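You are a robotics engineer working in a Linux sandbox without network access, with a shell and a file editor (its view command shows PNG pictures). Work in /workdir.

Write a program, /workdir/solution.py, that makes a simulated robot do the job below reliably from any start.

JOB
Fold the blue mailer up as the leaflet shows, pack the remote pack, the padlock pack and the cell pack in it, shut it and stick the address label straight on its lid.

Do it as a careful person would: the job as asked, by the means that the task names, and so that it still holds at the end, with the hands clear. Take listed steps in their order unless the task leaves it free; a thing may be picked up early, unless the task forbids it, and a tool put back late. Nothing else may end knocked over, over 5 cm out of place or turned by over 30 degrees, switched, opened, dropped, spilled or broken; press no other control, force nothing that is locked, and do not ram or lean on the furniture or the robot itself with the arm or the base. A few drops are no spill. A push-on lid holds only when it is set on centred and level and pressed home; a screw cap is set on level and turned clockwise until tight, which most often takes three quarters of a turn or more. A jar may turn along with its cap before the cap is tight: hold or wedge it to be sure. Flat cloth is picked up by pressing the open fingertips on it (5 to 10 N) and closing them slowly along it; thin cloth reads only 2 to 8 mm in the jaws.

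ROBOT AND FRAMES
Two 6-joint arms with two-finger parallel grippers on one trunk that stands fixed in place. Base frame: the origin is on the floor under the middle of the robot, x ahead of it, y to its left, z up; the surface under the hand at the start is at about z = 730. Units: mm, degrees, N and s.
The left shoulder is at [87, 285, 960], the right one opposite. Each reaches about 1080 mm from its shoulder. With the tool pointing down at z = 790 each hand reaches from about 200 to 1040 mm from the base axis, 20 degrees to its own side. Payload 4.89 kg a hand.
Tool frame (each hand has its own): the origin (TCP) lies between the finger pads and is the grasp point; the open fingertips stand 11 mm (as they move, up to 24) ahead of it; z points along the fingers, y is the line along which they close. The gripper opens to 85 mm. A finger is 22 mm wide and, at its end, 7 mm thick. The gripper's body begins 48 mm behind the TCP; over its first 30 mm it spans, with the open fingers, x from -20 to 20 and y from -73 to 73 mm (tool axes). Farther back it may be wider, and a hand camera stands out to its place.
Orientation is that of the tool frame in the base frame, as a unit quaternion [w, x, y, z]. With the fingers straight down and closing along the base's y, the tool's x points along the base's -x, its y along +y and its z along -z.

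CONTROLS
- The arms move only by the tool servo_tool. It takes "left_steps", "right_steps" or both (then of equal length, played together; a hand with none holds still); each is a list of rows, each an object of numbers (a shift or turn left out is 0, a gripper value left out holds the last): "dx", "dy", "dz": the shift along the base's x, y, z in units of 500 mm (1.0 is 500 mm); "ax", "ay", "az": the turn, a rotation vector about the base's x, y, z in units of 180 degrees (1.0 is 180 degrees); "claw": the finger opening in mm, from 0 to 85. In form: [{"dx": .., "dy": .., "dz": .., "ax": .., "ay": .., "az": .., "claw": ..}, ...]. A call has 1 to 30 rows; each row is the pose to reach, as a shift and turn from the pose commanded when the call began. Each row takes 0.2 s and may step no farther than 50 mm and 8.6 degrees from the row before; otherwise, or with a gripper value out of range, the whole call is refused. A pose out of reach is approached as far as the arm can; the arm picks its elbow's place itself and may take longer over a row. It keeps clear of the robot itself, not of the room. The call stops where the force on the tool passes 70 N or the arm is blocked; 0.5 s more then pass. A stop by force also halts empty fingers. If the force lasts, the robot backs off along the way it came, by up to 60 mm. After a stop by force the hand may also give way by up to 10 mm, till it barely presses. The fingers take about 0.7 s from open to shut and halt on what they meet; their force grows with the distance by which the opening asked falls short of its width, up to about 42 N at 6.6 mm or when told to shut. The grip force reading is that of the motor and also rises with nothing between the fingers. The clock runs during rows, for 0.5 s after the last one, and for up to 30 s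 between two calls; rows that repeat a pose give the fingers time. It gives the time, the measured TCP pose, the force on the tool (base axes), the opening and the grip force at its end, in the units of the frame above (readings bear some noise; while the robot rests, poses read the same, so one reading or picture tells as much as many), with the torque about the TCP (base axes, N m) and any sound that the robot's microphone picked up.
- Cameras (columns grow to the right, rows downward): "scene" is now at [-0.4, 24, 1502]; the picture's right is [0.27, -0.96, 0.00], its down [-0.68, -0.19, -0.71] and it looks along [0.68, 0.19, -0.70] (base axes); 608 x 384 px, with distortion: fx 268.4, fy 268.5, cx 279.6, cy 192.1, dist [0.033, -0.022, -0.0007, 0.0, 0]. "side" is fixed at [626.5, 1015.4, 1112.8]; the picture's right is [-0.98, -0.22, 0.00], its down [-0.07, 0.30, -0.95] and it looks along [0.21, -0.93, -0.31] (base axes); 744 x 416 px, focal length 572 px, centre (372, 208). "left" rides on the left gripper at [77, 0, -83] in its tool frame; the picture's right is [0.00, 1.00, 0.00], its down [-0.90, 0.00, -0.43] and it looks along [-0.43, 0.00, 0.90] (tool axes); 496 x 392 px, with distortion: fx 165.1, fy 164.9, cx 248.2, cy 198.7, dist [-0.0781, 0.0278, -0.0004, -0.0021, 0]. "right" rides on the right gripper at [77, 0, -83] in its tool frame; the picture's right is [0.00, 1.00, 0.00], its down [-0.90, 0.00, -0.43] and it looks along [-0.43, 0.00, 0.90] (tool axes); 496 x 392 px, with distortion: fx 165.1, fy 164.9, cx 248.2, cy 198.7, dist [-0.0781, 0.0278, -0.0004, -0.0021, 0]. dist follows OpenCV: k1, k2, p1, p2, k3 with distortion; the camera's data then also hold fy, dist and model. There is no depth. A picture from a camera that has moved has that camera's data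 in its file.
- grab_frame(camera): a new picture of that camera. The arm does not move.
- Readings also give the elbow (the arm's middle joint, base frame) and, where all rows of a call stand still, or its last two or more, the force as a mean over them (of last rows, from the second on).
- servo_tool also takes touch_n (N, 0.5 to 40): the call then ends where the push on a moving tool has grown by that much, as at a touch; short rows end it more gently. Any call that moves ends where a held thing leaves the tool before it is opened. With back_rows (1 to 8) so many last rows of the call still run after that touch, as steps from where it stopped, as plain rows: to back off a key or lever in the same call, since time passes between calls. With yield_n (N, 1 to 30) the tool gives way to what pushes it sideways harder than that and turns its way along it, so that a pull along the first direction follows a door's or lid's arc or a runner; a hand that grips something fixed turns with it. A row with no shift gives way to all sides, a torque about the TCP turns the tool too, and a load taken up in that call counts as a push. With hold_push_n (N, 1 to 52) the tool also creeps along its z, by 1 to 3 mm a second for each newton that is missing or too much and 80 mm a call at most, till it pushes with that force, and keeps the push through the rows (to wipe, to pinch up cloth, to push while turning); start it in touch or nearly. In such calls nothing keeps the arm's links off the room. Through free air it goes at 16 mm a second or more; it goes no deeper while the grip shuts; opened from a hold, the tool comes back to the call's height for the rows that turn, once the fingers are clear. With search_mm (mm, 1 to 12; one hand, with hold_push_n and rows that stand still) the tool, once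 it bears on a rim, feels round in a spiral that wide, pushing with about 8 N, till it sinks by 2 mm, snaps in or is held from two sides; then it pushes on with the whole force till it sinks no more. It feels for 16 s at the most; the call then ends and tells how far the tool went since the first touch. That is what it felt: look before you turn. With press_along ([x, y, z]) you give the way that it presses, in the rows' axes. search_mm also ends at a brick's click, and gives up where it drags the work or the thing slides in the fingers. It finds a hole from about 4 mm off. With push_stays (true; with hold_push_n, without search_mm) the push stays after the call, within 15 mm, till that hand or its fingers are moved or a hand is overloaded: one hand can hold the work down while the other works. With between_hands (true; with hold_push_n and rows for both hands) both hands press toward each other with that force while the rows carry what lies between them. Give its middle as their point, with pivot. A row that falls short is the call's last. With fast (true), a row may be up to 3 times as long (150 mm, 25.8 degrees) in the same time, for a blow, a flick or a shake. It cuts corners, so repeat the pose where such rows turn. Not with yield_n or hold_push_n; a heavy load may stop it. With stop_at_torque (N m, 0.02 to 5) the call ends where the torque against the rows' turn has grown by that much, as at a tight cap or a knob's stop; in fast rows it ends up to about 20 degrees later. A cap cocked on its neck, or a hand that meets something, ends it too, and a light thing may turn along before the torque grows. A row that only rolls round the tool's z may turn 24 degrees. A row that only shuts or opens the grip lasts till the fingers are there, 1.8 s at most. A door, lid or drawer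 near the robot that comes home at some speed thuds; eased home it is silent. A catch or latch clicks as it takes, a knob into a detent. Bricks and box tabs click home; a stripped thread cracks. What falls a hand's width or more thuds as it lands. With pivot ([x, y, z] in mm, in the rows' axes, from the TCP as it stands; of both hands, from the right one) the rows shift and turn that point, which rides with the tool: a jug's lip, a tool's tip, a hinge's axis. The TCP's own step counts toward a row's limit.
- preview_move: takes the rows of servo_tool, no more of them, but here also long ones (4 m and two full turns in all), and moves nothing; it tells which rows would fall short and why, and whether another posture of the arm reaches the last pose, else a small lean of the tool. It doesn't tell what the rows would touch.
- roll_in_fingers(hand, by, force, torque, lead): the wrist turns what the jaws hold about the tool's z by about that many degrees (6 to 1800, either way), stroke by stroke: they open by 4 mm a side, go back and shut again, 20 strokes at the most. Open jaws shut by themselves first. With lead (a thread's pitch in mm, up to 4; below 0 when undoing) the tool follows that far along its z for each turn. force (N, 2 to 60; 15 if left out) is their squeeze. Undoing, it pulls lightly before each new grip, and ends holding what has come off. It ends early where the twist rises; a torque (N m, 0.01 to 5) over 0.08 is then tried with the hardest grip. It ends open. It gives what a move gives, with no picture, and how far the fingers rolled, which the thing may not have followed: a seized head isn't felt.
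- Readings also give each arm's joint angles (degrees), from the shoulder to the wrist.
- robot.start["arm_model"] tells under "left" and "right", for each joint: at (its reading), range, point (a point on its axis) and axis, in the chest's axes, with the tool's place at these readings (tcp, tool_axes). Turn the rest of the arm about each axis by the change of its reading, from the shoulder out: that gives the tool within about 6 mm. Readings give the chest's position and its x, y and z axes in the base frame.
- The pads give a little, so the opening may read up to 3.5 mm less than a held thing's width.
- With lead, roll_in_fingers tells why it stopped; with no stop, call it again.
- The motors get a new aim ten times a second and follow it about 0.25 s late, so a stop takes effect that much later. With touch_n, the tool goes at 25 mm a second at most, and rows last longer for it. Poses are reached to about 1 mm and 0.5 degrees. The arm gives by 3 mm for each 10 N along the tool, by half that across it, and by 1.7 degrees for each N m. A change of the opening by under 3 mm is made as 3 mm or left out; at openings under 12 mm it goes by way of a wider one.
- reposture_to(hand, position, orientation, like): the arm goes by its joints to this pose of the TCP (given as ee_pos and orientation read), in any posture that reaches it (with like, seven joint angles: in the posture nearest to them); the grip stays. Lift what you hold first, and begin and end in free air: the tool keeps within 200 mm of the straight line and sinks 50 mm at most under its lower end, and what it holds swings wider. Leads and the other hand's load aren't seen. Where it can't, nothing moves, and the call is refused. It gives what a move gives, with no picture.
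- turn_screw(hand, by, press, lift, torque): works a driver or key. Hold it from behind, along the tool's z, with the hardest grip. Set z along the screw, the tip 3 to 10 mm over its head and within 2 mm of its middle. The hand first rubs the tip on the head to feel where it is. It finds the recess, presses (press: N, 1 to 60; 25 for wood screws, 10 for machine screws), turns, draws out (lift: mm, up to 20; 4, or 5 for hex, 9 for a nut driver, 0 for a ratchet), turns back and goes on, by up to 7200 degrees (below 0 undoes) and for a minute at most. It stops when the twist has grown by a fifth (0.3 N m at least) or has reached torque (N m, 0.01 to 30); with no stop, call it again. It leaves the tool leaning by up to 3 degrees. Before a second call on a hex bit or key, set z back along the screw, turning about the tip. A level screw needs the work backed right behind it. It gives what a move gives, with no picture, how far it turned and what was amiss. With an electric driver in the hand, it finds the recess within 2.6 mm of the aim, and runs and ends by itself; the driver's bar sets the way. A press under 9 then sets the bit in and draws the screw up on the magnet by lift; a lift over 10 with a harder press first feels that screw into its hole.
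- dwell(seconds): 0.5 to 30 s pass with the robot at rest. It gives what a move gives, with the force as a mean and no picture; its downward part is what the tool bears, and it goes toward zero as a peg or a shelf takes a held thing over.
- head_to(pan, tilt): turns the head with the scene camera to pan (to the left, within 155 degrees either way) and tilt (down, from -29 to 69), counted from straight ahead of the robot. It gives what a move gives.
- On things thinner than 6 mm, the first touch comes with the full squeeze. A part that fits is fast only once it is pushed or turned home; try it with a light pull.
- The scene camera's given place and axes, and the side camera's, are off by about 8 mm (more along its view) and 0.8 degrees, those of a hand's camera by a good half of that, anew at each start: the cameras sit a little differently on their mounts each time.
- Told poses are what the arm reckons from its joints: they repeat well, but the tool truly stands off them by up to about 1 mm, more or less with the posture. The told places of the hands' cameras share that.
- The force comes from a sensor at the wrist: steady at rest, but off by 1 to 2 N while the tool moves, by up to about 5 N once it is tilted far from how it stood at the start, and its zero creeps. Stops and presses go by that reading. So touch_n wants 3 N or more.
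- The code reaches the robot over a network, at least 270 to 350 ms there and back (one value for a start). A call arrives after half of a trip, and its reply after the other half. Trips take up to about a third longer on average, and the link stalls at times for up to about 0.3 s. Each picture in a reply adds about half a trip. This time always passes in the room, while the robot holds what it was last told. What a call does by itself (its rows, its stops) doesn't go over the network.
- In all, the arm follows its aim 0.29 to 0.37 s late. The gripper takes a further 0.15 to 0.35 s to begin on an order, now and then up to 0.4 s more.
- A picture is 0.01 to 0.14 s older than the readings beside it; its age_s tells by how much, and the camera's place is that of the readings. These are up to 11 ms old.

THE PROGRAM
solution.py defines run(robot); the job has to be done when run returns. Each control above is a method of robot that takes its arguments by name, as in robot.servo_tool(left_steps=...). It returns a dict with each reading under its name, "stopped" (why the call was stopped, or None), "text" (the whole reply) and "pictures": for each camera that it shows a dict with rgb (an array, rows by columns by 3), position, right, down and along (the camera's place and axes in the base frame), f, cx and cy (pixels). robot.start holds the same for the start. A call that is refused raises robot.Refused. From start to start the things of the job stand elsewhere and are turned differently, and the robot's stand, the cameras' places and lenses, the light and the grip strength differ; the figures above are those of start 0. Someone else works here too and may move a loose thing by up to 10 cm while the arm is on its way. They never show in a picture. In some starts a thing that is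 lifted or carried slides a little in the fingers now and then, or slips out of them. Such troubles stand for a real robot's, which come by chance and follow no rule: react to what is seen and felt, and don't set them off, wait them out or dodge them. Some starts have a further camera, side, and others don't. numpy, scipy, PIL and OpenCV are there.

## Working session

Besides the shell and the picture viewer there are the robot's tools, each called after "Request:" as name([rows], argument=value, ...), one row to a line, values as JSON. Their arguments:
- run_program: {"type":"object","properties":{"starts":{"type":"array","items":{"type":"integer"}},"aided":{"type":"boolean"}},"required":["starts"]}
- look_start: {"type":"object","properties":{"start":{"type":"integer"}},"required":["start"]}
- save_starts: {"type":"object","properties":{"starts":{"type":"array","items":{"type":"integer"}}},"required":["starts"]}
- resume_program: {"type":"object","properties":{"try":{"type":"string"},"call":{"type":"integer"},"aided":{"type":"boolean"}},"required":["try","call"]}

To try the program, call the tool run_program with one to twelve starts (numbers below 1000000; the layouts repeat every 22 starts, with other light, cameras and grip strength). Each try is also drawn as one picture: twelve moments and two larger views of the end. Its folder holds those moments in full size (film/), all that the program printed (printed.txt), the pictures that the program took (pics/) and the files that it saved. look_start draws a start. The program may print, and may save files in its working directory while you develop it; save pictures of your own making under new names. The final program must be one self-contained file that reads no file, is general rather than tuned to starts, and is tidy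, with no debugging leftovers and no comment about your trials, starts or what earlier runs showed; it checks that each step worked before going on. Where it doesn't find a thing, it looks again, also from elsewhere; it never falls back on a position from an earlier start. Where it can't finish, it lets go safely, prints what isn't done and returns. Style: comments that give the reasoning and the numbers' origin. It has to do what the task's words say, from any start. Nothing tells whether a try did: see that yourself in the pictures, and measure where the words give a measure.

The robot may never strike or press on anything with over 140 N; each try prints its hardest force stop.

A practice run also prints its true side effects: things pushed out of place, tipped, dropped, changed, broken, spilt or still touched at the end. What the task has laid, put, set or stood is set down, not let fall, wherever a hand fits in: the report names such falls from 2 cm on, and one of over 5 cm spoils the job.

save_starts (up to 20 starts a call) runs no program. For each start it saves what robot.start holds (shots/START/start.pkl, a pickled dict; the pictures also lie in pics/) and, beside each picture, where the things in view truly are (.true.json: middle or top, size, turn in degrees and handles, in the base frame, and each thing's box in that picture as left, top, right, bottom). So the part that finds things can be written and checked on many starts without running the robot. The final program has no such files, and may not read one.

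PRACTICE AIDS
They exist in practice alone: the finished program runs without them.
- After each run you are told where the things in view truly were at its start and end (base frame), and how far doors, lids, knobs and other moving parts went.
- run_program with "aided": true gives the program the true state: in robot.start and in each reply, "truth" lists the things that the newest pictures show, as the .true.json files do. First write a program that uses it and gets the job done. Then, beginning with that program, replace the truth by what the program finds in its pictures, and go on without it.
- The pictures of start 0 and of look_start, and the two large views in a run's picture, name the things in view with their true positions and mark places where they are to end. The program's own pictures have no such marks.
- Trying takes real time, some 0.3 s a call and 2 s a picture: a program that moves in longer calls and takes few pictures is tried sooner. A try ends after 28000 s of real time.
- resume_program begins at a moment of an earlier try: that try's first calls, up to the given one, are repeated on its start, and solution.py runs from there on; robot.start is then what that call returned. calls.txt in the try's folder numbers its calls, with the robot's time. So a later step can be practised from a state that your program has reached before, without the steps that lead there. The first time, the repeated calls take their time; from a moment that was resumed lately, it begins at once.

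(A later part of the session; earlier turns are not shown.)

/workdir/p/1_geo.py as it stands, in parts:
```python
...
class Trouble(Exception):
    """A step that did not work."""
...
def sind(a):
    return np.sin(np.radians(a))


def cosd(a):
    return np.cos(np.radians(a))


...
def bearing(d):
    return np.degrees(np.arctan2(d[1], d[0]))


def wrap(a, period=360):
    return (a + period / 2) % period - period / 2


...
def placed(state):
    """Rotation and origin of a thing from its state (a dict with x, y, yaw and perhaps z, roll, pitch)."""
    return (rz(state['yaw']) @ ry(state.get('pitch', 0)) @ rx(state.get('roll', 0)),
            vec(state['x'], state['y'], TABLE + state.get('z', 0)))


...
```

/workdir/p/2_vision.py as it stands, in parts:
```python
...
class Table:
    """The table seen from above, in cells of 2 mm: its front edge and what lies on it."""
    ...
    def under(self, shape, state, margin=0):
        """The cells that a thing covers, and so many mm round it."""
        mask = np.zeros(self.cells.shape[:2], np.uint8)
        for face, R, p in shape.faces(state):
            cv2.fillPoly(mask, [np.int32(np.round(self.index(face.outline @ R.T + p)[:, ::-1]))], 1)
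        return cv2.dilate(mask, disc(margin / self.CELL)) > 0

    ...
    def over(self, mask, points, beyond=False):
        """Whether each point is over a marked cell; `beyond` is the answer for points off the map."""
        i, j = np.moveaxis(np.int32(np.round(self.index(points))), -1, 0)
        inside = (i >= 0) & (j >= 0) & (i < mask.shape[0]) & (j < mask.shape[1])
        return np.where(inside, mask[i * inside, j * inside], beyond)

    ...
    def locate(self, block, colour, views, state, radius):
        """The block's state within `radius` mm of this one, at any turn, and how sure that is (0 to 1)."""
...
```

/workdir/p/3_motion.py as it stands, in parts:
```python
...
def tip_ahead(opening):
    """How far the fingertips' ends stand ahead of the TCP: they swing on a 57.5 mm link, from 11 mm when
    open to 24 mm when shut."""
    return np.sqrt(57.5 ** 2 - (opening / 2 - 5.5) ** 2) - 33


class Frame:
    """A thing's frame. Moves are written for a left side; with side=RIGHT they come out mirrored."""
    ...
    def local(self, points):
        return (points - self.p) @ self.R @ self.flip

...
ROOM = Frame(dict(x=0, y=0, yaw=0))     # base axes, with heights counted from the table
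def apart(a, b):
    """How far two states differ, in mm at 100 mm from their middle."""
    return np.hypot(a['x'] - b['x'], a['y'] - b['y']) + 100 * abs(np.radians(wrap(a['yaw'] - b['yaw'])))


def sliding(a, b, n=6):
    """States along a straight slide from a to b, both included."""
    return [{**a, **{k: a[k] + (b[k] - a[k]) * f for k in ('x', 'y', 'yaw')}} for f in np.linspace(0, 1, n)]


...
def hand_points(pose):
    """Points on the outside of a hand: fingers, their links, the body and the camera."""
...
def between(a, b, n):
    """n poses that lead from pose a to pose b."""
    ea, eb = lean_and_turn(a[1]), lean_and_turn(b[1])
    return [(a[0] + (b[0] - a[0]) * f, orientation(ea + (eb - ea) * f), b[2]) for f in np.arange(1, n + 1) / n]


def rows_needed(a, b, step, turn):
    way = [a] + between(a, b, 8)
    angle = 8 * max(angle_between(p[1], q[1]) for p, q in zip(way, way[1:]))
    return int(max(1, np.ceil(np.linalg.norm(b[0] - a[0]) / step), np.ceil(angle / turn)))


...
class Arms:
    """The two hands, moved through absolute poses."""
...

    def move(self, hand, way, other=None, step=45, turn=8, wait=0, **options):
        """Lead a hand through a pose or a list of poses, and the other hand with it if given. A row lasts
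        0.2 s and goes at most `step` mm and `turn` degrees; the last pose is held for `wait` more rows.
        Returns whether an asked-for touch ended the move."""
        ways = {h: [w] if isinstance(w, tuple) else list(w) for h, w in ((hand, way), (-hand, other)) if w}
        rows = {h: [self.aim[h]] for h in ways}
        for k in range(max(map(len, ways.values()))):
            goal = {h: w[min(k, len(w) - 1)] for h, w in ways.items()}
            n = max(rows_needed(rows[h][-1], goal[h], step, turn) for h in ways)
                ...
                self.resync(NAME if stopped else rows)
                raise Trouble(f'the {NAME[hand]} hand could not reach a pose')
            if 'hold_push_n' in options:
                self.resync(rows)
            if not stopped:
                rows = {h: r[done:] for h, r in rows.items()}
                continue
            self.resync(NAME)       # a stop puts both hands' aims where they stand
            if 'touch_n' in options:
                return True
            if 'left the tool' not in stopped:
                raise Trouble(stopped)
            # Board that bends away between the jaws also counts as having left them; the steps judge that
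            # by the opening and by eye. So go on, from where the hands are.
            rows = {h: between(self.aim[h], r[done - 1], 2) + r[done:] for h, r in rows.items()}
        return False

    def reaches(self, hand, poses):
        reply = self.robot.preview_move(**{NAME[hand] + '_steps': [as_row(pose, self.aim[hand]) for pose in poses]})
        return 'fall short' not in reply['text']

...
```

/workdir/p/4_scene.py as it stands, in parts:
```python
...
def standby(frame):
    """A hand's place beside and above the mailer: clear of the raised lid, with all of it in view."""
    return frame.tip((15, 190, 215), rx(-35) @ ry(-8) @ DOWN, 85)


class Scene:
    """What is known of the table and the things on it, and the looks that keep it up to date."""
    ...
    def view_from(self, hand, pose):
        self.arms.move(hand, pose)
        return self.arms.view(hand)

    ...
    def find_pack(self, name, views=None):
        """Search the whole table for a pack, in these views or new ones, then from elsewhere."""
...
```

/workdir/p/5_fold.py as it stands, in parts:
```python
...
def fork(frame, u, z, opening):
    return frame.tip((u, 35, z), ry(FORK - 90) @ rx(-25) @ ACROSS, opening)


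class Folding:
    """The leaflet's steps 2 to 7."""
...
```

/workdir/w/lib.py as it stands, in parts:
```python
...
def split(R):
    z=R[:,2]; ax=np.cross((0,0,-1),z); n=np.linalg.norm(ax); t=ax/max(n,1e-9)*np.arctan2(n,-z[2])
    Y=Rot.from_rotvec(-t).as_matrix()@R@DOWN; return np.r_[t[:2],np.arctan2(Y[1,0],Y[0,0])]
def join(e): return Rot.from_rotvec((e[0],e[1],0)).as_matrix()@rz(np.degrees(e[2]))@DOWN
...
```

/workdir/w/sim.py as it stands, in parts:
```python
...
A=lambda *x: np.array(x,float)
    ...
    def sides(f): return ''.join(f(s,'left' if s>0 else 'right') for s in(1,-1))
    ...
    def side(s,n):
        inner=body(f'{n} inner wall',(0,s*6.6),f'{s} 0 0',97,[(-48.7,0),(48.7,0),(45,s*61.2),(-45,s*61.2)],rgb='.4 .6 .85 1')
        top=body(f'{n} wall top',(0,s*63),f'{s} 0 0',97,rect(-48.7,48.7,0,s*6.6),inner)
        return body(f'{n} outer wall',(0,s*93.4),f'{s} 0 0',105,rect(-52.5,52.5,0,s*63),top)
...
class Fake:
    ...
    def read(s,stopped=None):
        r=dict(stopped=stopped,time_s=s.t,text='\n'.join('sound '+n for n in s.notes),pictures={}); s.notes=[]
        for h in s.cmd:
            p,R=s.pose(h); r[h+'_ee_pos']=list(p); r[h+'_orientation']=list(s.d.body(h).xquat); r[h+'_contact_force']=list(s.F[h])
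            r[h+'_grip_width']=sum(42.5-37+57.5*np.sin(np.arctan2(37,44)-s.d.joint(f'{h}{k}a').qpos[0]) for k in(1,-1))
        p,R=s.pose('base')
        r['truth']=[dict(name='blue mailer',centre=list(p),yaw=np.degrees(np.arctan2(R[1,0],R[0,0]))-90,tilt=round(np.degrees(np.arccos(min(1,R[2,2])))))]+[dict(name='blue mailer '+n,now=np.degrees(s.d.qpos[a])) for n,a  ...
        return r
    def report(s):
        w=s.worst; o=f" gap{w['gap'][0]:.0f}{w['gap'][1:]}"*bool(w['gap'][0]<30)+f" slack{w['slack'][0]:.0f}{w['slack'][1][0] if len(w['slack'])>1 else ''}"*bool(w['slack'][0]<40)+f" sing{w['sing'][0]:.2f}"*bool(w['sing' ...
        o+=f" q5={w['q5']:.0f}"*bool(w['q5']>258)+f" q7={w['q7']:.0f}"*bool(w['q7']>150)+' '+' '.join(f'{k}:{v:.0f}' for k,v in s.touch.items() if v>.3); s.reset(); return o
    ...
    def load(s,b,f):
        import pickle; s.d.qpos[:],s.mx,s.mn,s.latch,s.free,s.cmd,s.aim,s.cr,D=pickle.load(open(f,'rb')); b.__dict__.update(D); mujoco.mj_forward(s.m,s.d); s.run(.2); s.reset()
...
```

```bash
cd /workdir; cat > p/6_pack.py <<'E'


# ---------------------------------------------------------------- packing

# Across the mailer, where each pack is set down and where it is then pushed to. The fingers' links keep the
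# hand from the side walls; the outer packs end within 76 mm of the middle, which leaves room for the wings.
BERTHS = {'remote pack': (28, 50), 'padlock pack': (-28, -53), 'cell pack': (-3, -3)}
LOW, HIGH = 26, 78      # a carried pack's foot: over the other packs, over the mailer's rim
TILT = 12               # the hand leans this far toward the robot, to clear the raised lid

# Where the right hand passes lower than a pack's top while it folds (u0, u1, v0, v1)
LANES = ((-45, 20, -320, -220), (115, 190, -250, -100))


class Grasp:
    """A way to hold a pack: the hand is turned against its length by a multiple of 90 degrees and tilted
    about the closing line, which keeps the pads flat on its sides."""

    def __init__(self, name, hand, turn, tilt):
        self.name, self.hand, self.turn, self.tilt = name, hand, turn, tilt
        self.block = PACKS[name][0]
        self.width = self.block.size[turn % 180 == 0]
        self.open, self.shut = min(self.width + 14, 85), self.width - 2.5       # the lightest grip that the jaws have

    def pose(self, state, opening, lift=0, back=0):
        """With the fingers' lowest corner 4 mm over the pack's foot; `back` withdraws along the fingers."""
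        return Frame(state).tip((0, 0, 4 + 11 * sind(self.tilt) + lift), rz(self.turn) @ ry(-self.tilt) @ DOWN, opening,
                                (0, 0, back))

    def suits(self, state):
        """Whether the wrist stays within its turn, with the camera more or less on the robot's side."""
        return abs(wrap(state['yaw'] + self.turn)) <= 110

    def facing(self, state):
        """A pack lies the same when turned half round: the one of the two states that turns the hand less."""
        return {**state, 'yaw': wrap(state['yaw'] + self.turn, 180) - self.turn}

    def approach(self, state):
        return [self.pose(state, self.open, 25, 45), self.pose(state, self.open, 25), self.pose(state, self.open)]


class Packing:
    """Moving the packs out of the blank's way, and later into the mailer."""

    def __init__(self, scene):
        self.scene, self.arms = scene, scene.arms
        self.taken = None       # the cells that the folding will need
        self.folded = False

    # ---- planning

    def choose_home(self):
        """Pick the work place: the front wall over the table's edge, the middle far enough out for the left elbow,
        and, of the places that both hands reach, the one where the blank meets the least."""
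        scene, table = self.scene, self.scene.table
        options = []
        for y in (215, 200, 230, 185, 245):
            home = table.frame.state(max(75, 690 - table.edge), y - table.frame.p[1])
            swept = np.any([table.under(MAILER, state, 8) for state in sliding(scene.box, home, 8)], axis=0)
            options.append((np.sum(swept & table.tall) // 30, len(options), home, swept))
        for _, _, scene.home, swept in sorted(options, key=lambda option: option[:2]):
            frame, name = Frame(scene.home), next(iter(PACKS))
            grasp = Grasp(name, RIGHT, 0, TILT)
            if (self.arms.reaches(RIGHT, [grasp.pose(frame.state(5, BERTHS[name][0]), grasp.shut, HIGH)])
                    and self.arms.reaches(LEFT, [fork(frame, -135, 90, 50), fork(frame, -142, 24, 50)])):
                break
        u, v, _ = np.moveaxis(frame.local(table.cells), -1, 0)
        self.taken = np.any([swept] + [(u0 < u) & (u < u1) & (v0 < v) & (v < v1) for u0, u1, v0, v1 in LANES], axis=0)

    def others(self, name, margin):
        table = self.scene.table
        return np.any([table.under(PACKS[other][0], state, margin) for other, state in self.scene.packs.items()
                       if other != name] + [np.zeros_like(table.tall)], axis=0)

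    def clear(self, name, poses, box):
        """Whether a hand going through these poses misses the other packs, the tall things and, if its state is
        given, the folded mailer with its raised lid."""
        table = self.scene.table
        poses = poses[:1] + [pose for a, b in zip(poses, poses[1:]) for pose in between(a, b, rows_needed(a, b, 15, 8))]
        points = np.vstack([hand_points(pose) for pose in poses])
        height = points[:, 2] - TABLE
        hit = table.over(self.others(name, 2), points) & (height < 21) | table.over(table.tall, points) & (height < 80)
        if box:
            u, v, w = Frame(box).local(points).T
            hit |= (abs(u) < 60) & (abs(v) < 102) & (w < 72) | (abs(u - 56) < 16) & (abs(v) < 145) & (w < 230)
        return not hit.any()

    def route(self, grasp, state, box):
        """The poses that carry a pack low from where it lies to the mailer's right side, round the lid."""
        frame = Frame(box)
        u, v, _ = frame.local(placed(state)[1])
        stops = [frame.state(min(u, 190), -235), frame.state(20, -225)] if u > 60 else []
        return [grasp.pose(s, grasp.shut, LOW) for s in [state] + [grasp.facing(s) for s in stops + [frame.state(5, -165)]]]

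    def packing_grasp(self, name, state, box):
        """The grasp that takes a pack from here straight into the mailer, if there is one."""
        for turn in sorted((0, 180), key=lambda turn: abs(wrap(state['yaw'] + turn))):
            grasp = Grasp(name, RIGHT, turn, TILT)
            if (grasp.suits(state) and self.clear(name, grasp.approach(state) + self.route(grasp, state, box), box)
                    and self.arms.reaches(RIGHT, grasp.approach(state))):
                return grasp
        return None

    def any_grasps(self, name, state):
        """All grasps that work here, the easiest first. A steeper tilt reaches farther."""
        for tilt in (TILT, 25, 35):
            for turns in ((0, 180), (90, -90)):
                for grasp in (Grasp(name, hand, turn, tilt) for hand in (RIGHT, LEFT) for turn in turns):
                    if (grasp.suits(state) and self.clear(name, grasp.approach(state), self.folded and self.scene.box)
                            and self.arms.reaches(grasp.hand, grasp.approach(state))):
                        yield grasp

    def free_places(self, name):
        """States in which the pack would lie clear of everything, with room for fingers; the nearest first."""
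        table, (length, width, _) = self.scene.table, PACKS[name][0].size
        blocked = np.float32(self.taken | table.tall | self.others(name, 18))
        blocked[:3] = 1     # the table's edge
        distance = np.linalg.norm(table.cells - placed(self.scene.packs[name])[1], axis=2)

        def covered(mask, size):
            return cv2.boxFilter(np.float32(mask), -1, tuple(int(s / table.CELL) | 1 for s in size), normalize=False)
        # A cell of lead under the pack or the fingers counts for as much as 3 mm of way.
        cost = np.array([np.where(covered(blocked, (length + 4, width + 4)[::k]) > .5, np.inf,
                                  distance + 3 * covered(table.low, (length + 10, width + 40)[::k])) for k in (-1, 1)])
        for _ in range(40):
            k, i, j = np.unravel_index(np.argmin(cost), cost.shape)
            if np.isinf(cost[k, i, j]):
                return
            cost[k, max(i - 10, 0):i + 11, max(j - 10, 0):j + 11] = np.inf
            yield table.frame.state(table.u[i], table.v[j], 90 * k)

    def plan_parking(self, name):
        """A grasp and the carrying poses to a place from which the pack can go straight into the mailer."""
        scene, state = self.scene, self.scene.packs[name]
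        box = scene.box if self.folded else None
        for grasp in self.any_grasps(name, state):
            for place in map(grasp.facing, self.free_places(name)):
                ways = [[grasp.pose(s, grasp.shut, lift) for s in (state, place)] for lift in (LOW, HIGH + 10)]
                ways = [way for way in ways if self.clear(name, way, box)]
                if (ways and self.clear(name, grasp.approach(place), box)
                        and self.packing_grasp(name, place, box or scene.home)
                        and self.arms.reaches(grasp.hand, ways[0] + grasp.approach(place))):
                    return grasp, ways[0], place
        raise Trouble(f'there is no way to move the {name} aside')

    # ---- handling

    def seen_from_above(self, grasp):
        """Hover over a pack and measure it again. Returns whether it lay where it was thought to."""
        scene, name = self.scene, grasp.name
        before = scene.packs[name]
        hover = grasp.pose(before, 85, 25, 50)
        self.travel(grasp.hand, hover)
        view = self.arms.view(grasp.hand)
        for radius in (24, 120):
            state, sure = scene.table.locate(*PACKS[name], [view], before, radius)
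            if sure > .5:
                scene.packs[name] = {**state, 'yaw': before['yaw'] + wrap(state['yaw'] - before['yaw'], 180)}
                return apart(scene.packs[name], before) < 25
        self.rest(grasp.hand)
        scene.find_pack(name)
        return False

    def travel(self, hand, pose):
        """Go over everything, the raised lid too, to a pose near the table."""
        here, top = self.arms.aim[hand], TABLE + (200 if not self.folded else 270)
        way = [(np.r_[p[:2], max(p[2], min(top, TABLE + 160))], R, pose[2]) for p, R, _ in (here, pose)]
        if self.folded and hand == RIGHT:
            way.insert(1, self.scene.frame().tip((10, -240, 150), ry(-TILT) @ DOWN, pose[2]))
        # At arm's length the hand cannot stand high, so it comes down over the last stretch.
        p, R, opening = way[-1]
        way[-1] = p - 70 * np.r_[R[:2, 2], 0], R, opening
        self.arms.move(hand, way + [pose])

    def rest(self, hand):
        self.travel(hand, REST[hand])

    def pick(self, grasp):
        arms, state = self.arms, self.scene.packs[grasp.name]
        *above, down = grasp.approach(state)
        arms.move(grasp.hand, above, wait=2)
        if arms.move(grasp.hand, down, step=4, touch_n=5):
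            arms.move(grasp.hand, above[::-1])
            raise Trouble(f'the fingers came down on something beside the {grasp.name}')
        arms.move(grasp.hand, grasp.pose(state, grasp.shut), wait=3)
        self.carry(grasp, [grasp.pose(state, grasp.shut, LOW)])

    def carry(self, grasp, way):
        self.arms.move(grasp.hand, way, step=25, loaded=True)

    def set_down(self, grasp, state):
        """Lower till the pack stands, and let go. Returns whether it got all the way down."""
        arms = self.arms
        arms.move(grasp.hand, grasp.pose(state, grasp.shut, -2), step=4, touch_n=4, loaded=True)
        if arms.tip(grasp.hand)[2] > Frame(state).p[2] + 4 + 11 * sind(grasp.tilt) + 10:
            return False
        arms.grip(grasp.hand, grasp.width + 7, wait=3)
        arms.move(grasp.hand, grasp.pose(state, grasp.width + 7, 30), step=12)
        return True

    def park(self, name):
        scene = self.scene
        grasp, way, place = self.plan_parking(name)
        if not self.folded:
            self.rest(-grasp.hand)
        if not self.seen_from_above(grasp):
            return
        self.pick(grasp)
        self.carry(grasp, way[1:] + [grasp.pose(place, grasp.shut, 12)])
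        if not self.set_down(grasp, place):
            raise Trouble(f'the {name} came down on something')
        scene.packs[name] = place
        self.seen_from_above(grasp)

    def make_room(self):
        """Park each pack that lies in the blank's way, or that could not be fetched once the lid is up."""
        scene = self.scene
        self.choose_home()
        for _ in range(8):
            awkward = [name for name, state in scene.packs.items()
                       if (scene.table.under(PACKS[name][0], state, -0) & self.taken).sum() > 12
                       or not self.packing_grasp(name, state, scene.home)]
            if not awkward:
                break
            self.park(min(awkward, key=lambda name: scene.packs[name]['x']))
        else:
            raise Trouble('the packs could not be cleared out of the way')
        for hand in NAME:
            self.rest(hand)

    def seen_inside(self, name, expected):
        """The state of a pack in the mailer, from straight above it."""
        frame = self.scene.frame()
        view = self.scene.view_from(RIGHT, frame.tip((5, frame.local(placed(expected)[1])[1] / 2 - 15, 110),
                                                     rx(8) @ ry(-TILT) @ DOWN, 85))
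        state, sure = self.scene.table.locate(*PACKS[name], [view], expected, 24)
        if sure < .4:
            raise Trouble(f'the {name} does not show in the mailer')
        return state

    def stow(self, name):
        arms, scene = self.arms, self.scene
        self.folded = True
        for _ in range(5):
            scene.look(LEFT, 'lid')
            grasp = self.packing_grasp(name, scene.packs[name], scene.box)
            if not grasp:
                self.park(name)
            elif self.seen_from_above(grasp):
                break
        else:
            raise Trouble(f'the {name} could not be taken')
        self.pick(grasp)
        self.carry(grasp, self.route(grasp, scene.packs[name], scene.box)[1:])
        scene.look(LEFT, 'lid')
        frame, (first, last) = scene.frame(), BERTHS[name]
        gate, berth = ({**grasp.facing(frame.state(5, v)), 'z': BOARD} for v in (-165, first))
        self.carry(grasp, [grasp.pose(s, grasp.shut, HIGH - BOARD) for s in (gate, berth)])
        if not self.set_down(grasp, berth):
            raise Trouble(f'the {name} caught on the way into the mailer')
        del scene.packs[name]
        arms.move(RIGHT, grasp.pose(berth, grasp.width + 7, 80))
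        state = self.seen_inside(name, berth)
        if last != first:
            u, v, _ = frame.local(placed(state)[1])
            reach = np.sign(last - first) * (grasp.width / 2 + 7)

            def finger(v, z):
                return frame.tip((np.clip(u, -5, 8), v, z), ry(-TILT) @ DOWN, 0)
            start = v - reach - 7 * np.sign(reach)
            arms.move(RIGHT, [finger(start, 90), finger(start, 40)], wait=3)
            arms.move(RIGHT, finger(start, 10), step=10)
            arms.move(RIGHT, finger(last - reach, 10), step=5, wait=1)
            arms.move(RIGHT, [finger(last - 1.3 * reach, 10), finger(last - 1.3 * reach, 90)])
            self.seen_inside(name, {**frame.state(u, last), 'z': BOARD})
        arms.move(RIGHT, frame.tip((5, -170, 130), ry(-TILT) @ DOWN, 85))
E
cat > p/7_label.py <<'E'


# ---------------------------------------------------------------- labelling

DEPTH = 8       # how far the label's near edge goes in between the fingers
PITCH = 35      # their slope while they hold it; any flatter and their links would meet the lid
TOP = WALL + BOARD      # the shut lid's upper face


class Labelling:
    """The leaflet's step 8: the label goes in the middle of the lid, its long side across."""

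    def __init__(self, scene):
        self.scene, self.arms = scene, scene.arms

    @staticmethod
    def grip(frame, u, z, opening, y=0):
        return frame.tip((u, 0, z), ry(PITCH - 90) @ ACROSS, opening, (0, y, 0))

    def find(self):
        """The label's state on its feeder, from a search of the table and a close look."""
        scene = self.scene
        for place in ((780, 450, 260), (720, 540, 280), (800, 330, 300)):
            view = scene.view_from(LEFT, ROOM.tip(place, ry(-15) @ DOWN, 85))
            state, sure = scene.table.find(LABEL, 'white', [view], FEEDER)
            for _ in range(3 * (sure > .4)):
                view = scene.view_from(LEFT, Frame(state).tip((-30, 0, 64), ry(-20) @ DOWN, 85))
                before, (state, sure) = state, scene.table.locate(LABEL, 'white', [view], state, 100)
                if sure < .5:
                    break
                if apart(state, before) < 20:
                    return state
        raise Trouble('the address label was not found')

    def take(self):
        """Pinch the middle of the long edge that overhangs the feeder, and peel the label off upward."""
        arms, frame, u = self.arms, Frame(self.find()), DEPTH - LABEL.size[0] / 2
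        arms.move(LEFT, [self.grip(frame, *p, 30) for p in ((-70, 54), (-55, 16), (-40, 4))])
        arms.move(LEFT, self.grip(frame, u, .5, 30), step=10, wait=1)
        arms.move(LEFT, self.grip(frame, u, .5, 0), wait=4)
        arms.move(LEFT, [self.grip(frame, u, z, 0) for z in (8, 24, 54)], step=6, loaded=True)

    def stick(self):
        arms, scene = self.arms, self.scene
        arms.move(LEFT, REST[LEFT])
        self.take()
        scene.look(RIGHT, 'lid')
        half, free = LABEL.size[0] / 2, LABEL.size[0] - DEPTH
        u, z = half - free * cosd(PITCH), TOP + free * sind(PITCH)      # the fingers' ends when the far edge touches
        frame = scene.frame()
        arms.move(LEFT, [self.grip(frame, u, z + 45, 0), self.grip(frame, u, z + 15, 0)], step=20, loaded=True)
        scene.view_from(RIGHT, scene.frame(RIGHT).tip((10, 50, TOP + 60), rx(-25) @ ACROSS, 85))
        arms.move(LEFT, self.grip(frame, u, z, 0), step=5, wait=1, loaded=True)
        arms.move(LEFT, [self.grip(frame, u - 2, TOP + 13, 0), self.grip(frame, u - 4, TOP + 8, 0)], step=3, wait=1)

        def press(u, v, z):
            return frame.tip((u, v, TOP + z), rx(25) @ ry(10) @ rz(90) @ DOWN, 0, (-11, 0, 0))
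        arms.move(RIGHT, [press(16, -60, 50), press(16, -10, 25), press(16, -10, 8)], wait=2)
        arms.move(RIGHT, press(16, -10, 8), wait=5, hold_push_n=4, push_stays=True)
        arms.move(LEFT, self.grip(frame, u - 4, TOP + 8, 14, -7), wait=4)
        arms.move(LEFT, [self.grip(frame, u - back, TOP + 8, 14, -7) for back in (12, 20, 44)], step=4)
        arms.move(LEFT, [self.grip(frame, u - 50, TOP + 60, 14), standby(frame)])
        arms.move(RIGHT, [press(16, -10, 30)])
        scene.view_from(RIGHT, frame.tip((-10, -10, TOP + 70), ry(-TILT) @ DOWN, 85))
        for u, v in ((0, 0), (10, -30), (-10, -30), (-10, 30), (10, 30)):
            def dab(z):
                return frame.tip((u, v, TOP + z), ry(-5) @ rx(10) @ DOWN, 0)
            arms.move(RIGHT, [dab(20), dab(6)], wait=1)
            arms.move(RIGHT, dab(6), wait=5, hold_push_n=7)
            arms.move(RIGHT, dab(20))
        scene.view_from(RIGHT, frame.tip((-10, -10, TOP + 70), ry(-TILT) @ DOWN, 85))
        scene.look(RIGHT, 'lid')
E
cat > p/8_run.py <<'E'


# ---------------------------------------------------------------- the job

def plan(scene, folding, packing, labelling):
    return [('find the things', scene.survey),
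            ('clear the work place', packing.make_room),
            ('raise the back wall', folding.raise_back),
            ('raise the front wall', folding.raise_front),
            ('fold the right side', folding.fold_right),
            ('fold the left side', folding.fold_left),
            *[(f'pack the {name}', lambda name=name: packing.stow(name)) for name in PACKS],
            ('fold the tuck and the wings', folding.fold_flaps),
            ('shut the lid', folding.shut_lid),
            ('stick the label on', labelling.stick)]


def run(robot):
    scene = Scene(Arms(robot))
    steps = plan(scene, Folding(scene), Packing(scene), Labelling(scene))
    for k, (_, step) in enumerate(steps):
        try:
            step()
        except (Trouble, robot.Refused) as trouble:
            print(f'Stopped because {trouble}. Not done:', '; '.join(what for what, _ in steps[k:]))
            return
    print('The mailer is folded, packed, shut and labelled.')
E
python - <<'E'
s=open('/workdir/p/3_motion.py').read()
s=s.replace("wait=0, **options):","wait=0, loaded=False, **options):")
s=s.replace("""            if 'touch_n' in options:
                return True
            if 'left the tool' not in stopped:
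                raise Trouble(stopped)
""","""            if 'left the tool' not in stopped:
                if 'touch_n' in options:
                    return True
                raise Trouble(stopped)
            if loaded:
                raise Trouble(f'something slipped out of the {NAME[hand]} hand')
""")
open('/workdir/p/3_motion.py','w').write(s)
E
cat > w/dev.py <<'E'


# ======== DEV ONLY
import sys as _sys, pickle as _pk, traceback as _tb
_SH={'left':'L','right':'R','front':'f','back':'b','ear':'E','wall':'','outer':'O','inner':'I','top':'T','lid':'lid','wing':'W','flap':''}
def _log(s): open('log.txt','a').write(s.replace('-0,','0,').replace('-0)','0)')+'\n')
def _V(v): return '('+','.join(f'{x:.0f}' for x in v)+')'
def _key(n):
    w=n.split()[2:]; s={'left':LEFT,'right':RIGHT}.get(w[0])
    if s is None: return w[0]
    w=' '.join(w[1:]); return ({'outer wall':'outer','inner wall':'inner','wall top':'strip','lid wing':'wing'}.get(w,w),s)
def _ks(k): return k if isinstance(k,str) else 'LR'[k[1]<0]+''.join(x[0] for x in k[0].split())
class _Spy:
    def __init__(s,robot):
        s.r=robot; s.start=robot.start; s.Refused=robot.Refused; s.n=0; s.T={}; s.A={}; s.upd(robot.start); s.old={}; s.job=None; s.last=robot.start
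    def upd(s,r):
        for t in r.get('truth',[]):
            if 'now' in t:
                if t['name'].startswith('blue'): s.A[_key(t['name'])]=t['now']
            else: s.T[t['name']]=t
    def box(s):
        m=s.T.get('blue mailer')
        return m and dict(x=m['centre'][0],y=m['centre'][1],yaw=wrap(m['yaw']+90))
    def where(s):
        f=_sys._getframe(2); out=[]
        while f:
            if type(f.f_locals.get('self')).__name__ in('Scene','Folding','Packing','Labelling'): out.append(f'{f.f_code.co_name}{f.f_lineno-f.f_code.co_firstlineno}')
            f=f.f_back
        return out[0] if out else ''
    def __getattr__(s,name):
        def call(**kw):
            r=getattr(s.r,name)(**kw); s.n+=1; s.upd(r)
            if name=='grab_frame': s.pic=s.n
            if name in('grab_frame','preview_move'): return r
            s.last=r; b=s.job and (s.job[0].box); F=Frame(dict(x=b['x'],y=b['y'],yaw=b['yaw'])) if b else ROOM; o=f'#{s.n} {s.where()}'
            for h in NAME:
                w,x,y,z=r[NAME[h]+'_orientation']; W=r[NAME[h]+'_grip_width']; f=vec(*r[NAME[h]+'_contact_force'])
                tip=vec(*r[NAME[h]+'_ee_pos'])+Rotation.from_quat([x,y,z,w]).as_matrix()[:,2]*tip_ahead(np.clip(W,0,85))
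                if NAME[h]+'_steps' in kw: o+=f" {'LR'[h<0]}{_V(F.local(tip))}w{W:.0f}"
                if np.linalg.norm(f)>4.5: o+=f" F{'LR'[h<0]}{_V(f@F.R)}"
            if r.get('stopped'): o+=' STOP:'+re.sub(r'stopped |; the commanded.*|\(\w+ hand\)','',r['stopped'])[:70]
            for l in r['text'].split('\n'):
                if any(k in l for k in('sound','heard','short','click','reach')): o+=' |'+l[:150]
            now={_ks(k):v for k,v in s.A.items()}; m=s.T.get('blue mailer')
            if m:
                now['M']=np.r_[F.local(vec(*m['centre'])),wrap(m['yaw']+90-bearing(F.R[:,0])),m['tilt']]
                for n,k in(('remote pack','rem'),('padlock pack','pad'),('cell pack','cell'),('address label','lab')):
                    t=s.T.get(n)
                    if t: now[k]=np.r_[t['centre'],t['yaw'],t['tilt']]
            for k,v in now.items():
                if np.max(np.abs(v-s.old.get(k,0*v)))>=2:
                    s.old[k]=v
                    if k in('rem','pad','cell','lab'): v=np.r_[F.local(v[:3]),wrap(v[3]+90-bearing(F.R[:,0]),180),v[4]]
                    o+=f' {k}={v:.0f}' if np.isscalar(v) else f' {k}{_V(v)}'
            if hasattr(s.r,'report'): o+=s.r.report()
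            _log(o); return r
        return call
_measure=Scene.measure
def _spy_measure(state,view,shade,loose):
    got,share=_measure(state,view,shade,loose); b=SPY.box()
    _pk.dump((state,view.camera,view.mount.copy(),loose,b and {**b,**SPY.A}),open(f'look{SPY.pic:03d}.pk','wb'))
    o=f'  look#{SPY.pic} {share:.2f}'
    if b:
        o+=f" err({got['x']-b['x']:.1f},{got['y']-b['y']:.1f},{got['yaw']-b['yaw']:.1f})"+''.join(f' {_ks(k)}={got[k]:.0f}/{SPY.A.get(k,-999):.0f}' for k in loose)
        if CHEAT and (share<.5 or apart(got,b)>5 or any(abs(got[k]-SPY.A.get(k,got[k]))>7 for k in loose)):
            got={**got,**b,**{k:SPY.A.get(k,got[k]) for k in loose}}; share=1; o+=' CHEAT'
    else: o+=f" ({got['x']:.1f},{got['y']:.1f},{got['yaw']:.1f})"+''.join(f' {_ks(k)}={got[k]:.0f}' for k in loose)
    _log(o); return got,share
Scene.measure=staticmethod(_spy_measure)
_locate=Table.locate
def _spy_locate(self,block,colour,views,state,radius):
    got,sure=_locate(self,block,colour,views,state,radius)
    if _sys._getframe(1).f_code.co_name!='find' or type(_sys._getframe(1).f_locals['self']).__name__!='Table':
        n='address label' if block is LABEL else next(k for k,v in PACKS.items() if v[0] is block); t=SPY.T.get(n); o=f'  see#{SPY.pic} {n[:3]} {sure:.2f}'
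        if t:
            b=dict(x=t['centre'][0],y=t['centre'][1],yaw=wrap(t['yaw']+90,180)); e=(got['x']-b['x'],got['y']-b['y'],wrap(got['yaw']-b['yaw'],180)); o+=' err(%.1f,%.1f,%.1f)'%e
            _pk.dump((n,state,views[0].camera,views[0].mount.copy(),radius,b),open(f'see{SPY.pic:03d}.pk','wb'))
            if CHEAT and (sure<.5 or np.abs(e).max()>5): got={**got,**b}; sure=1; o+=' CHEAT'
        _log(o)
    return got,sure
Table.locate=_spy_locate
_plan=plan
def plan(*job):
    if RESUME:
        D,SPY.n,SPY.T,SPY.A=_pk.load(open(RESUME[0],'rb'))
        job[0].arms.mounts.update(D.pop()); aim=D.pop(); job[0].arms.aim=aim
        for o,d in zip(job,D):
            if 'table' in d and d['table']: t=Table.__new__(Table); t.__dict__.update(d['table']); t.frame=Frame(t.frame); d['table']=t
            o.__dict__.update(d)
    SPY.job=job; out=[]
    for k,(what,step) in enumerate(_plan(*job)):
        def logged(k=k,what=what,step=step):
            D=[{a:b for a,b in o.__dict__.items() if a not in('scene','arms')} for o in job]
            if D[0]['table']: t=D[0]['table']; D[0]['table']={**t.__dict__,'frame':dict(x=t.frame.p[0],y=t.frame.p[1],yaw=t.yaw)}
            try: _pk.dump((D+[job[0].arms.aim,job[0].arms.mounts],SPY.n,SPY.T,SPY.A),open(f'state{k}.pk','wb'))
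            except Exception as e: _log(f'no state: {e}')
            _log(f"== {k} {what} after call {SPY.n} t={SPY.last['time_s']:.0f}")
            try: step()
            except Exception as e: _log('EXC '+repr(e)+' @ '+' < '.join(f'{f.name}:{f.lineno}' for f in _tb.extract_tb(e.__traceback__)[:0:-1][:4])); raise
        if (not RESUME or k>=RESUME[1]) and k<=UPTO: out.append((what,logged))
    return out
_run=run
def run(robot):
    global SPY
    SPY=_Spy(robot); _run(SPY); _log(f"== end call {SPY.n} t={SPY.last['time_s']:.0f}")
E
cat > w/build <<'E'
#!/bin/bash
# w/build -> final ; w/build dev "CHEAT=1;UPTO=99;RESUME=None" -> with logging
cd /workdir; cat p/[0-9]*.py > solution.py
if [ "$1" = dev ]; then cat w/dev.py >> solution.py; echo "CHEAT=0;UPTO=99;RESUME=None" >> solution.py; echo "$2" >> solution.py; fi
python -m pyflakes solution.py 2>/dev/null | head; python -c "import ast;ast.parse(open('solution.py').read())"
E
chmod +x w/build; w/build dev "CHEAT=1"; wc solution.py
cat > w/ts.py <<'E'
import sys,os; sys.path.insert(0,'/workdir/w'); os.chdir('/tmp'); open('log.txt','w')
from sim import Fake
exec(open('/workdir/solution.py').read())
edge,x0,y0=(float(a) for a in sys.argv[1:4]); steps=sys.argv[4:]
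r=Fake(x=edge+78,y=y0,edge=edge); SPY=_Spy(r); arms=Arms(SPY); scene=Scene(arms); fo=Folding(scene); SPY.job=[scene]
scene.home=dict(x=x0,y=y0,yaw=0); scene.box=SPY.box()
POSES=[]
mv=Arms.move
def look(self,hand,*loose):
    self.arms.move(hand,standby(self.frame(hand))); self.box.update(SPY.box()); self.box.update({k:SPY.A[k] for k in loose})
Scene.look=look; Folding.drag_to_edge=lambda s:s.scene.look(LEFT)
st=r.servo_tool
def servo(**kw):
    for h in NAME:
        for row in kw.get(NAME[h]+'_steps',[]):
            p,R,_=arms.aim[h]; POSES.append((h,p+500*vec(row['dx'],row['dy'],row['dz']),Rotation.from_rotvec(np.pi*vec(row['ax'],row['ay'],row['az'])).as_matrix()@R,row['claw']))
    return st(**kw)
r.servo_tool=servo
try:
    arms.move(RIGHT,REST[RIGHT])
    for s in steps:
        try: getattr(fo,s)()
        except Trouble as e: _log('TROUBLE '+str(e))
finally:
    import pickle; pickle.dump(POSES,open('/tmp/poses.pk','wb'))
E
time python w/ts.py 600 690 215 raise_back raise_front fold_right fold_left fold_flaps shut_lid; cat /tmp/log.txt | w/fl | cut -c1-200
```

```text
 1676 10608 86389 solution.py
#1  R(-78,-465,260)w85 
#2 look1 L(15,190,215)w85 
#3 fork_front4 L(-89,35,3)w50 q5=271 
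#4 fork_front5 L(-89,35,3)w18 M(2,0,3,0,1) q5=264 
#5 fork_front6 L(-89,35,20)w3 front=25 q5=263 frontwall~Lpad:12
#6 taken5 L(-77,35,20)w3 M(12,0,2,0,0) q5=263 frontwall~Lpad:11
#7 swing_bottom13 R(141,-61,17)w0 M(0,0,2,0,1) q5=260 frontwall~Lpad:12
#8 swing_bottom14 R(141,-62,12)w-0 FR(0,3,15) q5=260 frontwall~Lpad:11 lid~Rpad:4
#9 swing_bottom15 L(81,35,145)w3 FR(2,0,14) front=2 lid=2 back=99 M(62,0,55,179,101) q5=260 frontwall~Lpad:12 lid~Rpad:4
#10 swing_bottom16 L(-46,35,109)w3 FR(0,1,14) front=10 back=42 M(15,-1,40,0,44) frontwall~Lpad:9 lid~Rpad:4
#11 swing_bottom17 R(121,-193,99)w-0 lid=-0 back=46 M(13,0,39,0,46) frontwall~Lpad:5
#12 swing_bottom18 L(-89,35,20)w3 front=25 M(-1,0,2,0,1) q5=260 frontwall~Lpad:10
#13 look1 R(15,-190,215)w85 q5=260 frontwall~Lpad:11
#14 overbend_back7 R(147,-104,58)w-0 sing0.39 q5=260 frontwall~Lpad:11 Rlidwing~Rfol:1
#15 overbend_back8 R(52,-68,54)w-0 back=103 q5=260 frontwall~Lpad:10 Rlidwing~Rfol:3 Rlidwing~Rpad:2 backwall~Rpad:8 lid~Rpad:1
#16 overbend_back9 R(23,-68,44)w-0 back=133 q5=260 frontwall~Lpad:7 backwall~Rpad:4
#17 overbend_back11 R(21,-68,43)w-0 q5=260 frontwall~Lpad:10 backwall~Rpad:3
#18 overbend_back11 R(19,-69,41)w-0 back=137 q5=260 frontwall~Lpad:6 backwall~Rpad:4
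#19 overbend_back11 R(18,-69,40)w-0 FR(3,-2,3) Lbe=-2 Rbe=-2 M(-3,-2,2,-2,0) q5=260 frontwall~Lpad:6 backwall~Rpad:4
#20 overbend_back11 R(16,-69,39)w-1 FR(3,-2,4) back=140 q5=260 frontwall~Lpad:7 backwall~Rpad:5
#21 overbend_back11 R(15,-69,38)w-1 FR(4,-2,6) Lbe=-5 Rbe=-5 q5=260 frontwall~Lpad:8 backwall~Rpad:7
#22 overbend_back11 FL(-3,2,-3) R(14,-69,36)w-1 FR(4,-1,7) back=142 q5=260 frontwall~Lpad:7 backwall~Rpad:9
#23 overbend_back14 FR(4,-1,7) q5=260 frontwall~Lpad:9 backwall~Rpad:8
#24 overbend_back15 R(85,-175,47)w-0 Lbe=-0 Rbe=0 back=84 q5=260 frontwall~Lpad:11 backwall~Rpad:8
#25 look1 R(15,-190,215)w85 q5=260 frontwall~Lpad:10
#26 turn_front1 L(-44,36,43)w3 front=96 M(3,3,3,1,1) q5=260 frontwall~Lpad:11
#27 turn_front1 L(-74,35,35)w3 front=53 frontwall~Lpad:8
#28 leave_front2 L(-74,35,35)w30 front=51 
#29 leave_front3 L(13,192,215)w85 
#30 look1 R(15,-190,215)w85 
#31 take_front3 L(-78,35,34)w30 M(0,0,2,0,0) 
#32 take_front4 L(-78,35,34)w3 frontwall~Lpad:3
#33 turn_front1 L(-51,35,44)w3 front=89 frontwall~Lpad:8
#34 look1 R(15,-190,215)w85 frontwall~Lpad:6
#35 fold_ear10 R(-84,-124,31)w0 frontwall~Lpad:9
#36 fold_ear11 R(-38,-60,32)w-0 Rfe=177 frontwall~Lpad:11 Rfrontear~Rpad:3
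#37 fold_ear13 R(-16,-160,57)w-0 Rfe=102 frontwall~Lpad:8 Rfrontear~Rpad:2
#38 fold_ear10 R(85,-127,12)w0 frontwall~Lpad:8
#39 fold_ear11 R(42,-57,17)w-0 Rbe=173 back=75 frontwall~Lpad:11 Rbackear~Rpad:3
#40 fold_ear13 R(15,-160,44)w-0 Rbe=100 back=84 frontwall~Lpad:8 Rbackear~Rpad:1
#41 look1 R(15,-190,215)w85 frontwall~Lpad:8
#42 lift_side6 L(-83,37,60)w3 R(-15,-249,21)w0 front=39 M(-1,2,33,1,5) frontwall~Lpad:7
#43 lift_side7 R(-15,-207,21)w0 frontwall~Lpad:4
#44 lift_side8 L(-52,35,44)w3 R(-15,-207,21)w-0 front=89 Ri=5 Rs=6 Ro=11 M(0,0,3,0,1) frontwall~Lpad:8 
#45 lift_side9 R(0,-100,108)w-0 Ro=86 frontwall~Lpad:9 
#46 fold_right14 R(0,-231,65)w-0 Ri=0 Rs=0 Ro=42 frontwall~Lpad:8 
#47 look1 R(15,-190,215)w85 frontwall~Lpad:8
#48 right_back7 R(135,-104,74)w0 frontwall~Lpad:8
#49 right_back8 R(53,-104,112)w0 Rw=5 lid=5 back=92 frontwall~Lpad:8 Rlidwing~Rpad:2
#50 right_back9 R(74,-200,110)w-0 Rw=0 lid=0 back=84 sing0.40 frontwall~Lpad:8 Rlidwing~Rpad:0
#51 fold_right20 R(0,-202,36)w0 frontwall~Lpad:6
#52 fold_right21 R(0,-100,108)w-0 Ri=4 Rs=5 Ro=86 frontwall~Lpad:8 
#53 roll_side13 R(0,-120,84)w68 frontwall~Lpad:8 
#54 roll_side14 R(0,-77,73)w68 Ri=11 Rs=39 Ro=91 frontwall~Lpad:9 
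#55 roll_side15 R(0,-73,68)w68 Rs=49 frontwall~Lpad:10 
#56 roll_side16 R(0,-74,34)w41 Rfe=96 Rbe=93 Ri=35 Rs=100 frontwall~Lpad:9  
#57 roll_side18 R(0,-78,9)w34 Rfe=92 Rbe=91 Ri=56 frontwall~Lpad:7   Routerwall~Rlink:1
#58 roll_side20 R(0,-82,9)w26 Ri=64 frontwall~Lpad:8  
#59 roll_side20 R(0,-86,9)w18 Rfe=90 Ri=74 Rs=98 frontwall~Lpad:8  
#60 roll_side20 R(0,-90,9)w10 |sound click Ri=90 Rs=90 frontwall~Lpad:8 
#61 roll_side20 R(0,-90,9)w9 frontwall~Lpad:7  
#62 roll_side21 frontwall~Lpad:6  
#63 roll_side22 R(0,-90,9)w30 frontwall~Lpad:7
#64 roll_side23 R(0,-90,85)w30 frontwall~Lpad:6
#65 right_back7 R(135,-104,74)w0 frontwall~Lpad:8
#66 right_back8 R(53,-104,112)w-0 |sound click Rw=7 lid=6 back=91 frontwall~Lpad:8 Rlidwing~Rpad:2
#67 right_back9 R(74,-200,110)w-0 Rw=0 lid=1 back=89 sing0.40 frontwall~Lpad:7 Rlidwing~Rpad:1
#68 press_side4 R(0,-88,72)w0 frontwall~Lpad:8
#69 press_side6 R(0,-88,66)w-0 FR(-2,0,24) frontwall~Lpad:11 Rwalltop~Rpad:8
#70 press_side9 R(0,-88,90)w-0 frontwall~Lpad:7
#71 look1 R(15,-190,215)w85 frontwall~Lpad:7
#72 take_wall2 R(-5,-90,32)w36 frontwall~Lpad:7
#73 take_wall3 R(-5,-90,32)w9 frontwall~Lpad:6  
#74 leave_front2 L(-52,34,44)w30 front=77  
#75 leave_front3 L(15,189,215)w85  
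#76 look1 L(15,190,215)w85  
#77 fold_ear10 L(84,124,31)w0  
#78 fold_ear11 L(38,60,32)w-0 Lbe=171   Lbackear~Lpad:3
#79 fold_ear13 L(16,160,57)w-0 Lbe=98 M(0,0,4,0,3) Lbackear~Lpad:2  
#80 fold_ear10 L(-84,124,31)w0  
#81 fold_ear11 L(-38,60,32)w-0 Lfe=166   Lfrontear~Lpad:3
#82 fold_ear13 L(-16,160,57)w-0 Lfe=96 Lfrontear~Lpad:1  
#83 look1 L(15,190,215)w85  
#84 lift_side6 L(0,249,21)w0 R(-5,-94,32)w9 M(0,-1,21,1,11)  
#85 lift_side7 L(0,207,21)w0  
#86 lift_side8 L(0,207,21)w-0 R(-5,-90,32)w9 Li=5 Ls=5 Lo=10 M(0,0,7,0,4)   
#87 lift_side9 L(0,100,108)w-0 Lo=87   
#88 roll_side13 L(0,120,84)w68   
#89 roll_side14 L(0,77,73)w68 Li=10 Ls=43 Lo=91   
#90 roll_side15 L(0,73,68)w68 Ls=53   
#91 roll_side16 L(0,74,34)w41 Lfe=92 Li=51 Ls=88    
#92 roll_side18 L(0,78,9)w34 Li=70     Louterwall~Llink:3
#93 roll_side20 L(0,82,9)w26 Lfe=89 Lbe=92 Li=78    
#94 roll_side20 L(0,86,9)w18 Li=86    
#95 roll_side20 L(0,90,9)w10 |sound click Li=90 Ls=90  
#96 roll_side20 L(0,90,9)w9 Lbe=89    
#97 roll_side21    
#98 roll_side22 L(0,90,9)w30  
#99 roll_side23 L(0,90,85)w30  
#100 press_side4 L(0,88,72)w-0  
#101 press_side6 L(0,88,66)w-0 FL(-1,1,20) FR(1,0,-5) M(5,-1,4,0,2) Lwalltop~Lpad:7  
#102 press_side9 L(0,88,90)w-0 M(4,0,8,0,0)  
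#103 look1 L(15,190,215)w85  
#104 leave_wall1 R(-10,-90,32)w36 M(0,-1,2,0,0) 
#105 leave_wall2 R(10,-190,215)w85 
#106 look1 R(15,-190,215)w85 
#107 take_wall2 R(-5,-90,32)w36 
#108 take_wall3 R(-5,-90,32)w9  
#109 fold_tuck9 L(51,25,191)w50  
#110 fold_tuck10 L(51,25,191)w3   Lpad~tuck:4
#111 fold_tuck12 L(103,25,131)w3 FL(3,1,6) tuck=131 lid=-48 M(-1,0,3,0,2) Lpad~tuck:7  
#112 fold_tuck13 FL(3,1,6) Lpad~tuck:7  
#113 fold_tuck14 L(56,25,171)w3 tuck=79 lid=-14 Lpad~tuck:6  
#114 fold_tuck15 L(55,25,171)w40 tuck=76 lid=-21  
#115 fold_tuck16 L(-4,25,202)w40  
#116 look1 L(15,190,215)w85  
#117 fold_wing10 L(125,123,92)w60  
#118 fold_wing11 L(72,59,112)w60 Lw=126 lid=-25 M(3,0,6,0,1)   Llidwing~Lpad:5
#119 fold_wing13 L(62,57,116)w21 Lw=149 lid=-21 Lpad~lid:4 Llidwing~Lpad:3  
#120 fold_wing14 L(65,59,115)w56 Lw=125 lid=-25 Llidwing~Lpad:2  
#121 fold_wing15 L(87,177,170)w60 Lw=88 lid=-21  
#122 look1 L(15,190,215)w85  
#123 fold_flaps12 L(-51,35,43)w30 M(-1,0,7,0,1)  
#124 fold_flaps14 L(-52,35,44)w3 front=88 frontwall~Lpad:6  
#125 leave_wall1 R(-10,-90,32)w36 front=86 M(0,0,5,0,4) frontwall~Lpad:7
#126 leave_wall2 R(10,-190,215)w85 frontwall~Lpad:7
#127 fold_wing10 R(125,-123,92)w60 frontwall~Lpad:7
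#128 fold_wing11 R(71,-60,113)w60 Rw=124 M(0,-1,8,0,4) frontwall~Lpad:10 Rlidwing~Rpad:4 Llidwing~Lcpl:1
#129 fold_wing13 R(62,-57,116)w21 Rw=145 lid=-17 frontwall~Lpad:7 lid~Rpad:3 Rlidwing~Rpad:4
#130 fold_wing14 R(65,-59,115)w56 Rw=121 lid=-22 frontwall~Lpad:7 lid~Rpad:0 Rlidwing~Rpad:2
#131 fold_wing15 R(87,-177,171)w60 Rw=86 M(0,1,6,0,4) frontwall~Lpad:7
#132 look1 R(15,-190,215)w85 frontwall~Lpad:7
#133 leave_front2 L(-61,34,42)w30 front=78 M(4,0,2,0,0) 
#134 leave_front3 L(15,189,215)w85 
#135 look1 L(15,190,215)w85 
#136 shut_lid22 L(99,0,179)w55 M(0,0,2,0,0) 
#137 shut_lid23 L(72,0,164)w55 tuck=98 lid=-11 Lpad~tuck:1
#138 shut_lid25 L(18,0,145)w50 tuck=107 lid=4 Lpad~tuck:1 Lpad~lid:1
#139 shut_lid26 L(-15,0,99)w46 FL(0,0,6) Rw=88 tuck=118 lid=44 back=91 M(-3,0,2,0,0) Lpad~lid:3 Lpad~tuck:2
#140 shut_lid28 L(-32,0,77)w38 FL(-1,0,5) tuck=110 lid=74 M(-6,0,2,0,0) Lpad~lid:4 Lpad~tuck:2
#141 shut_lid30 L(-43,0,74)w60 tuck=95 Lpad~lid:2
#142 shut_lid31 L(-48,0,64)w60 FL(0,0,7) tuck=89 lid=90 Lpad~lid:4
#143 shut_lid33 L(-48,0,125)w60 tuck=79 lid=37 M(-23,0,4,0,2) Lpad~lid:1
#144 look1 L(15,190,215)w85 tuck=76 lid=28 back=89 M(-25,1,2,1,0) 
TROUBLE the lid panel stands at 28 degrees
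real	1m17.449s
user	1m16.708s
sys	0m0.198s
```

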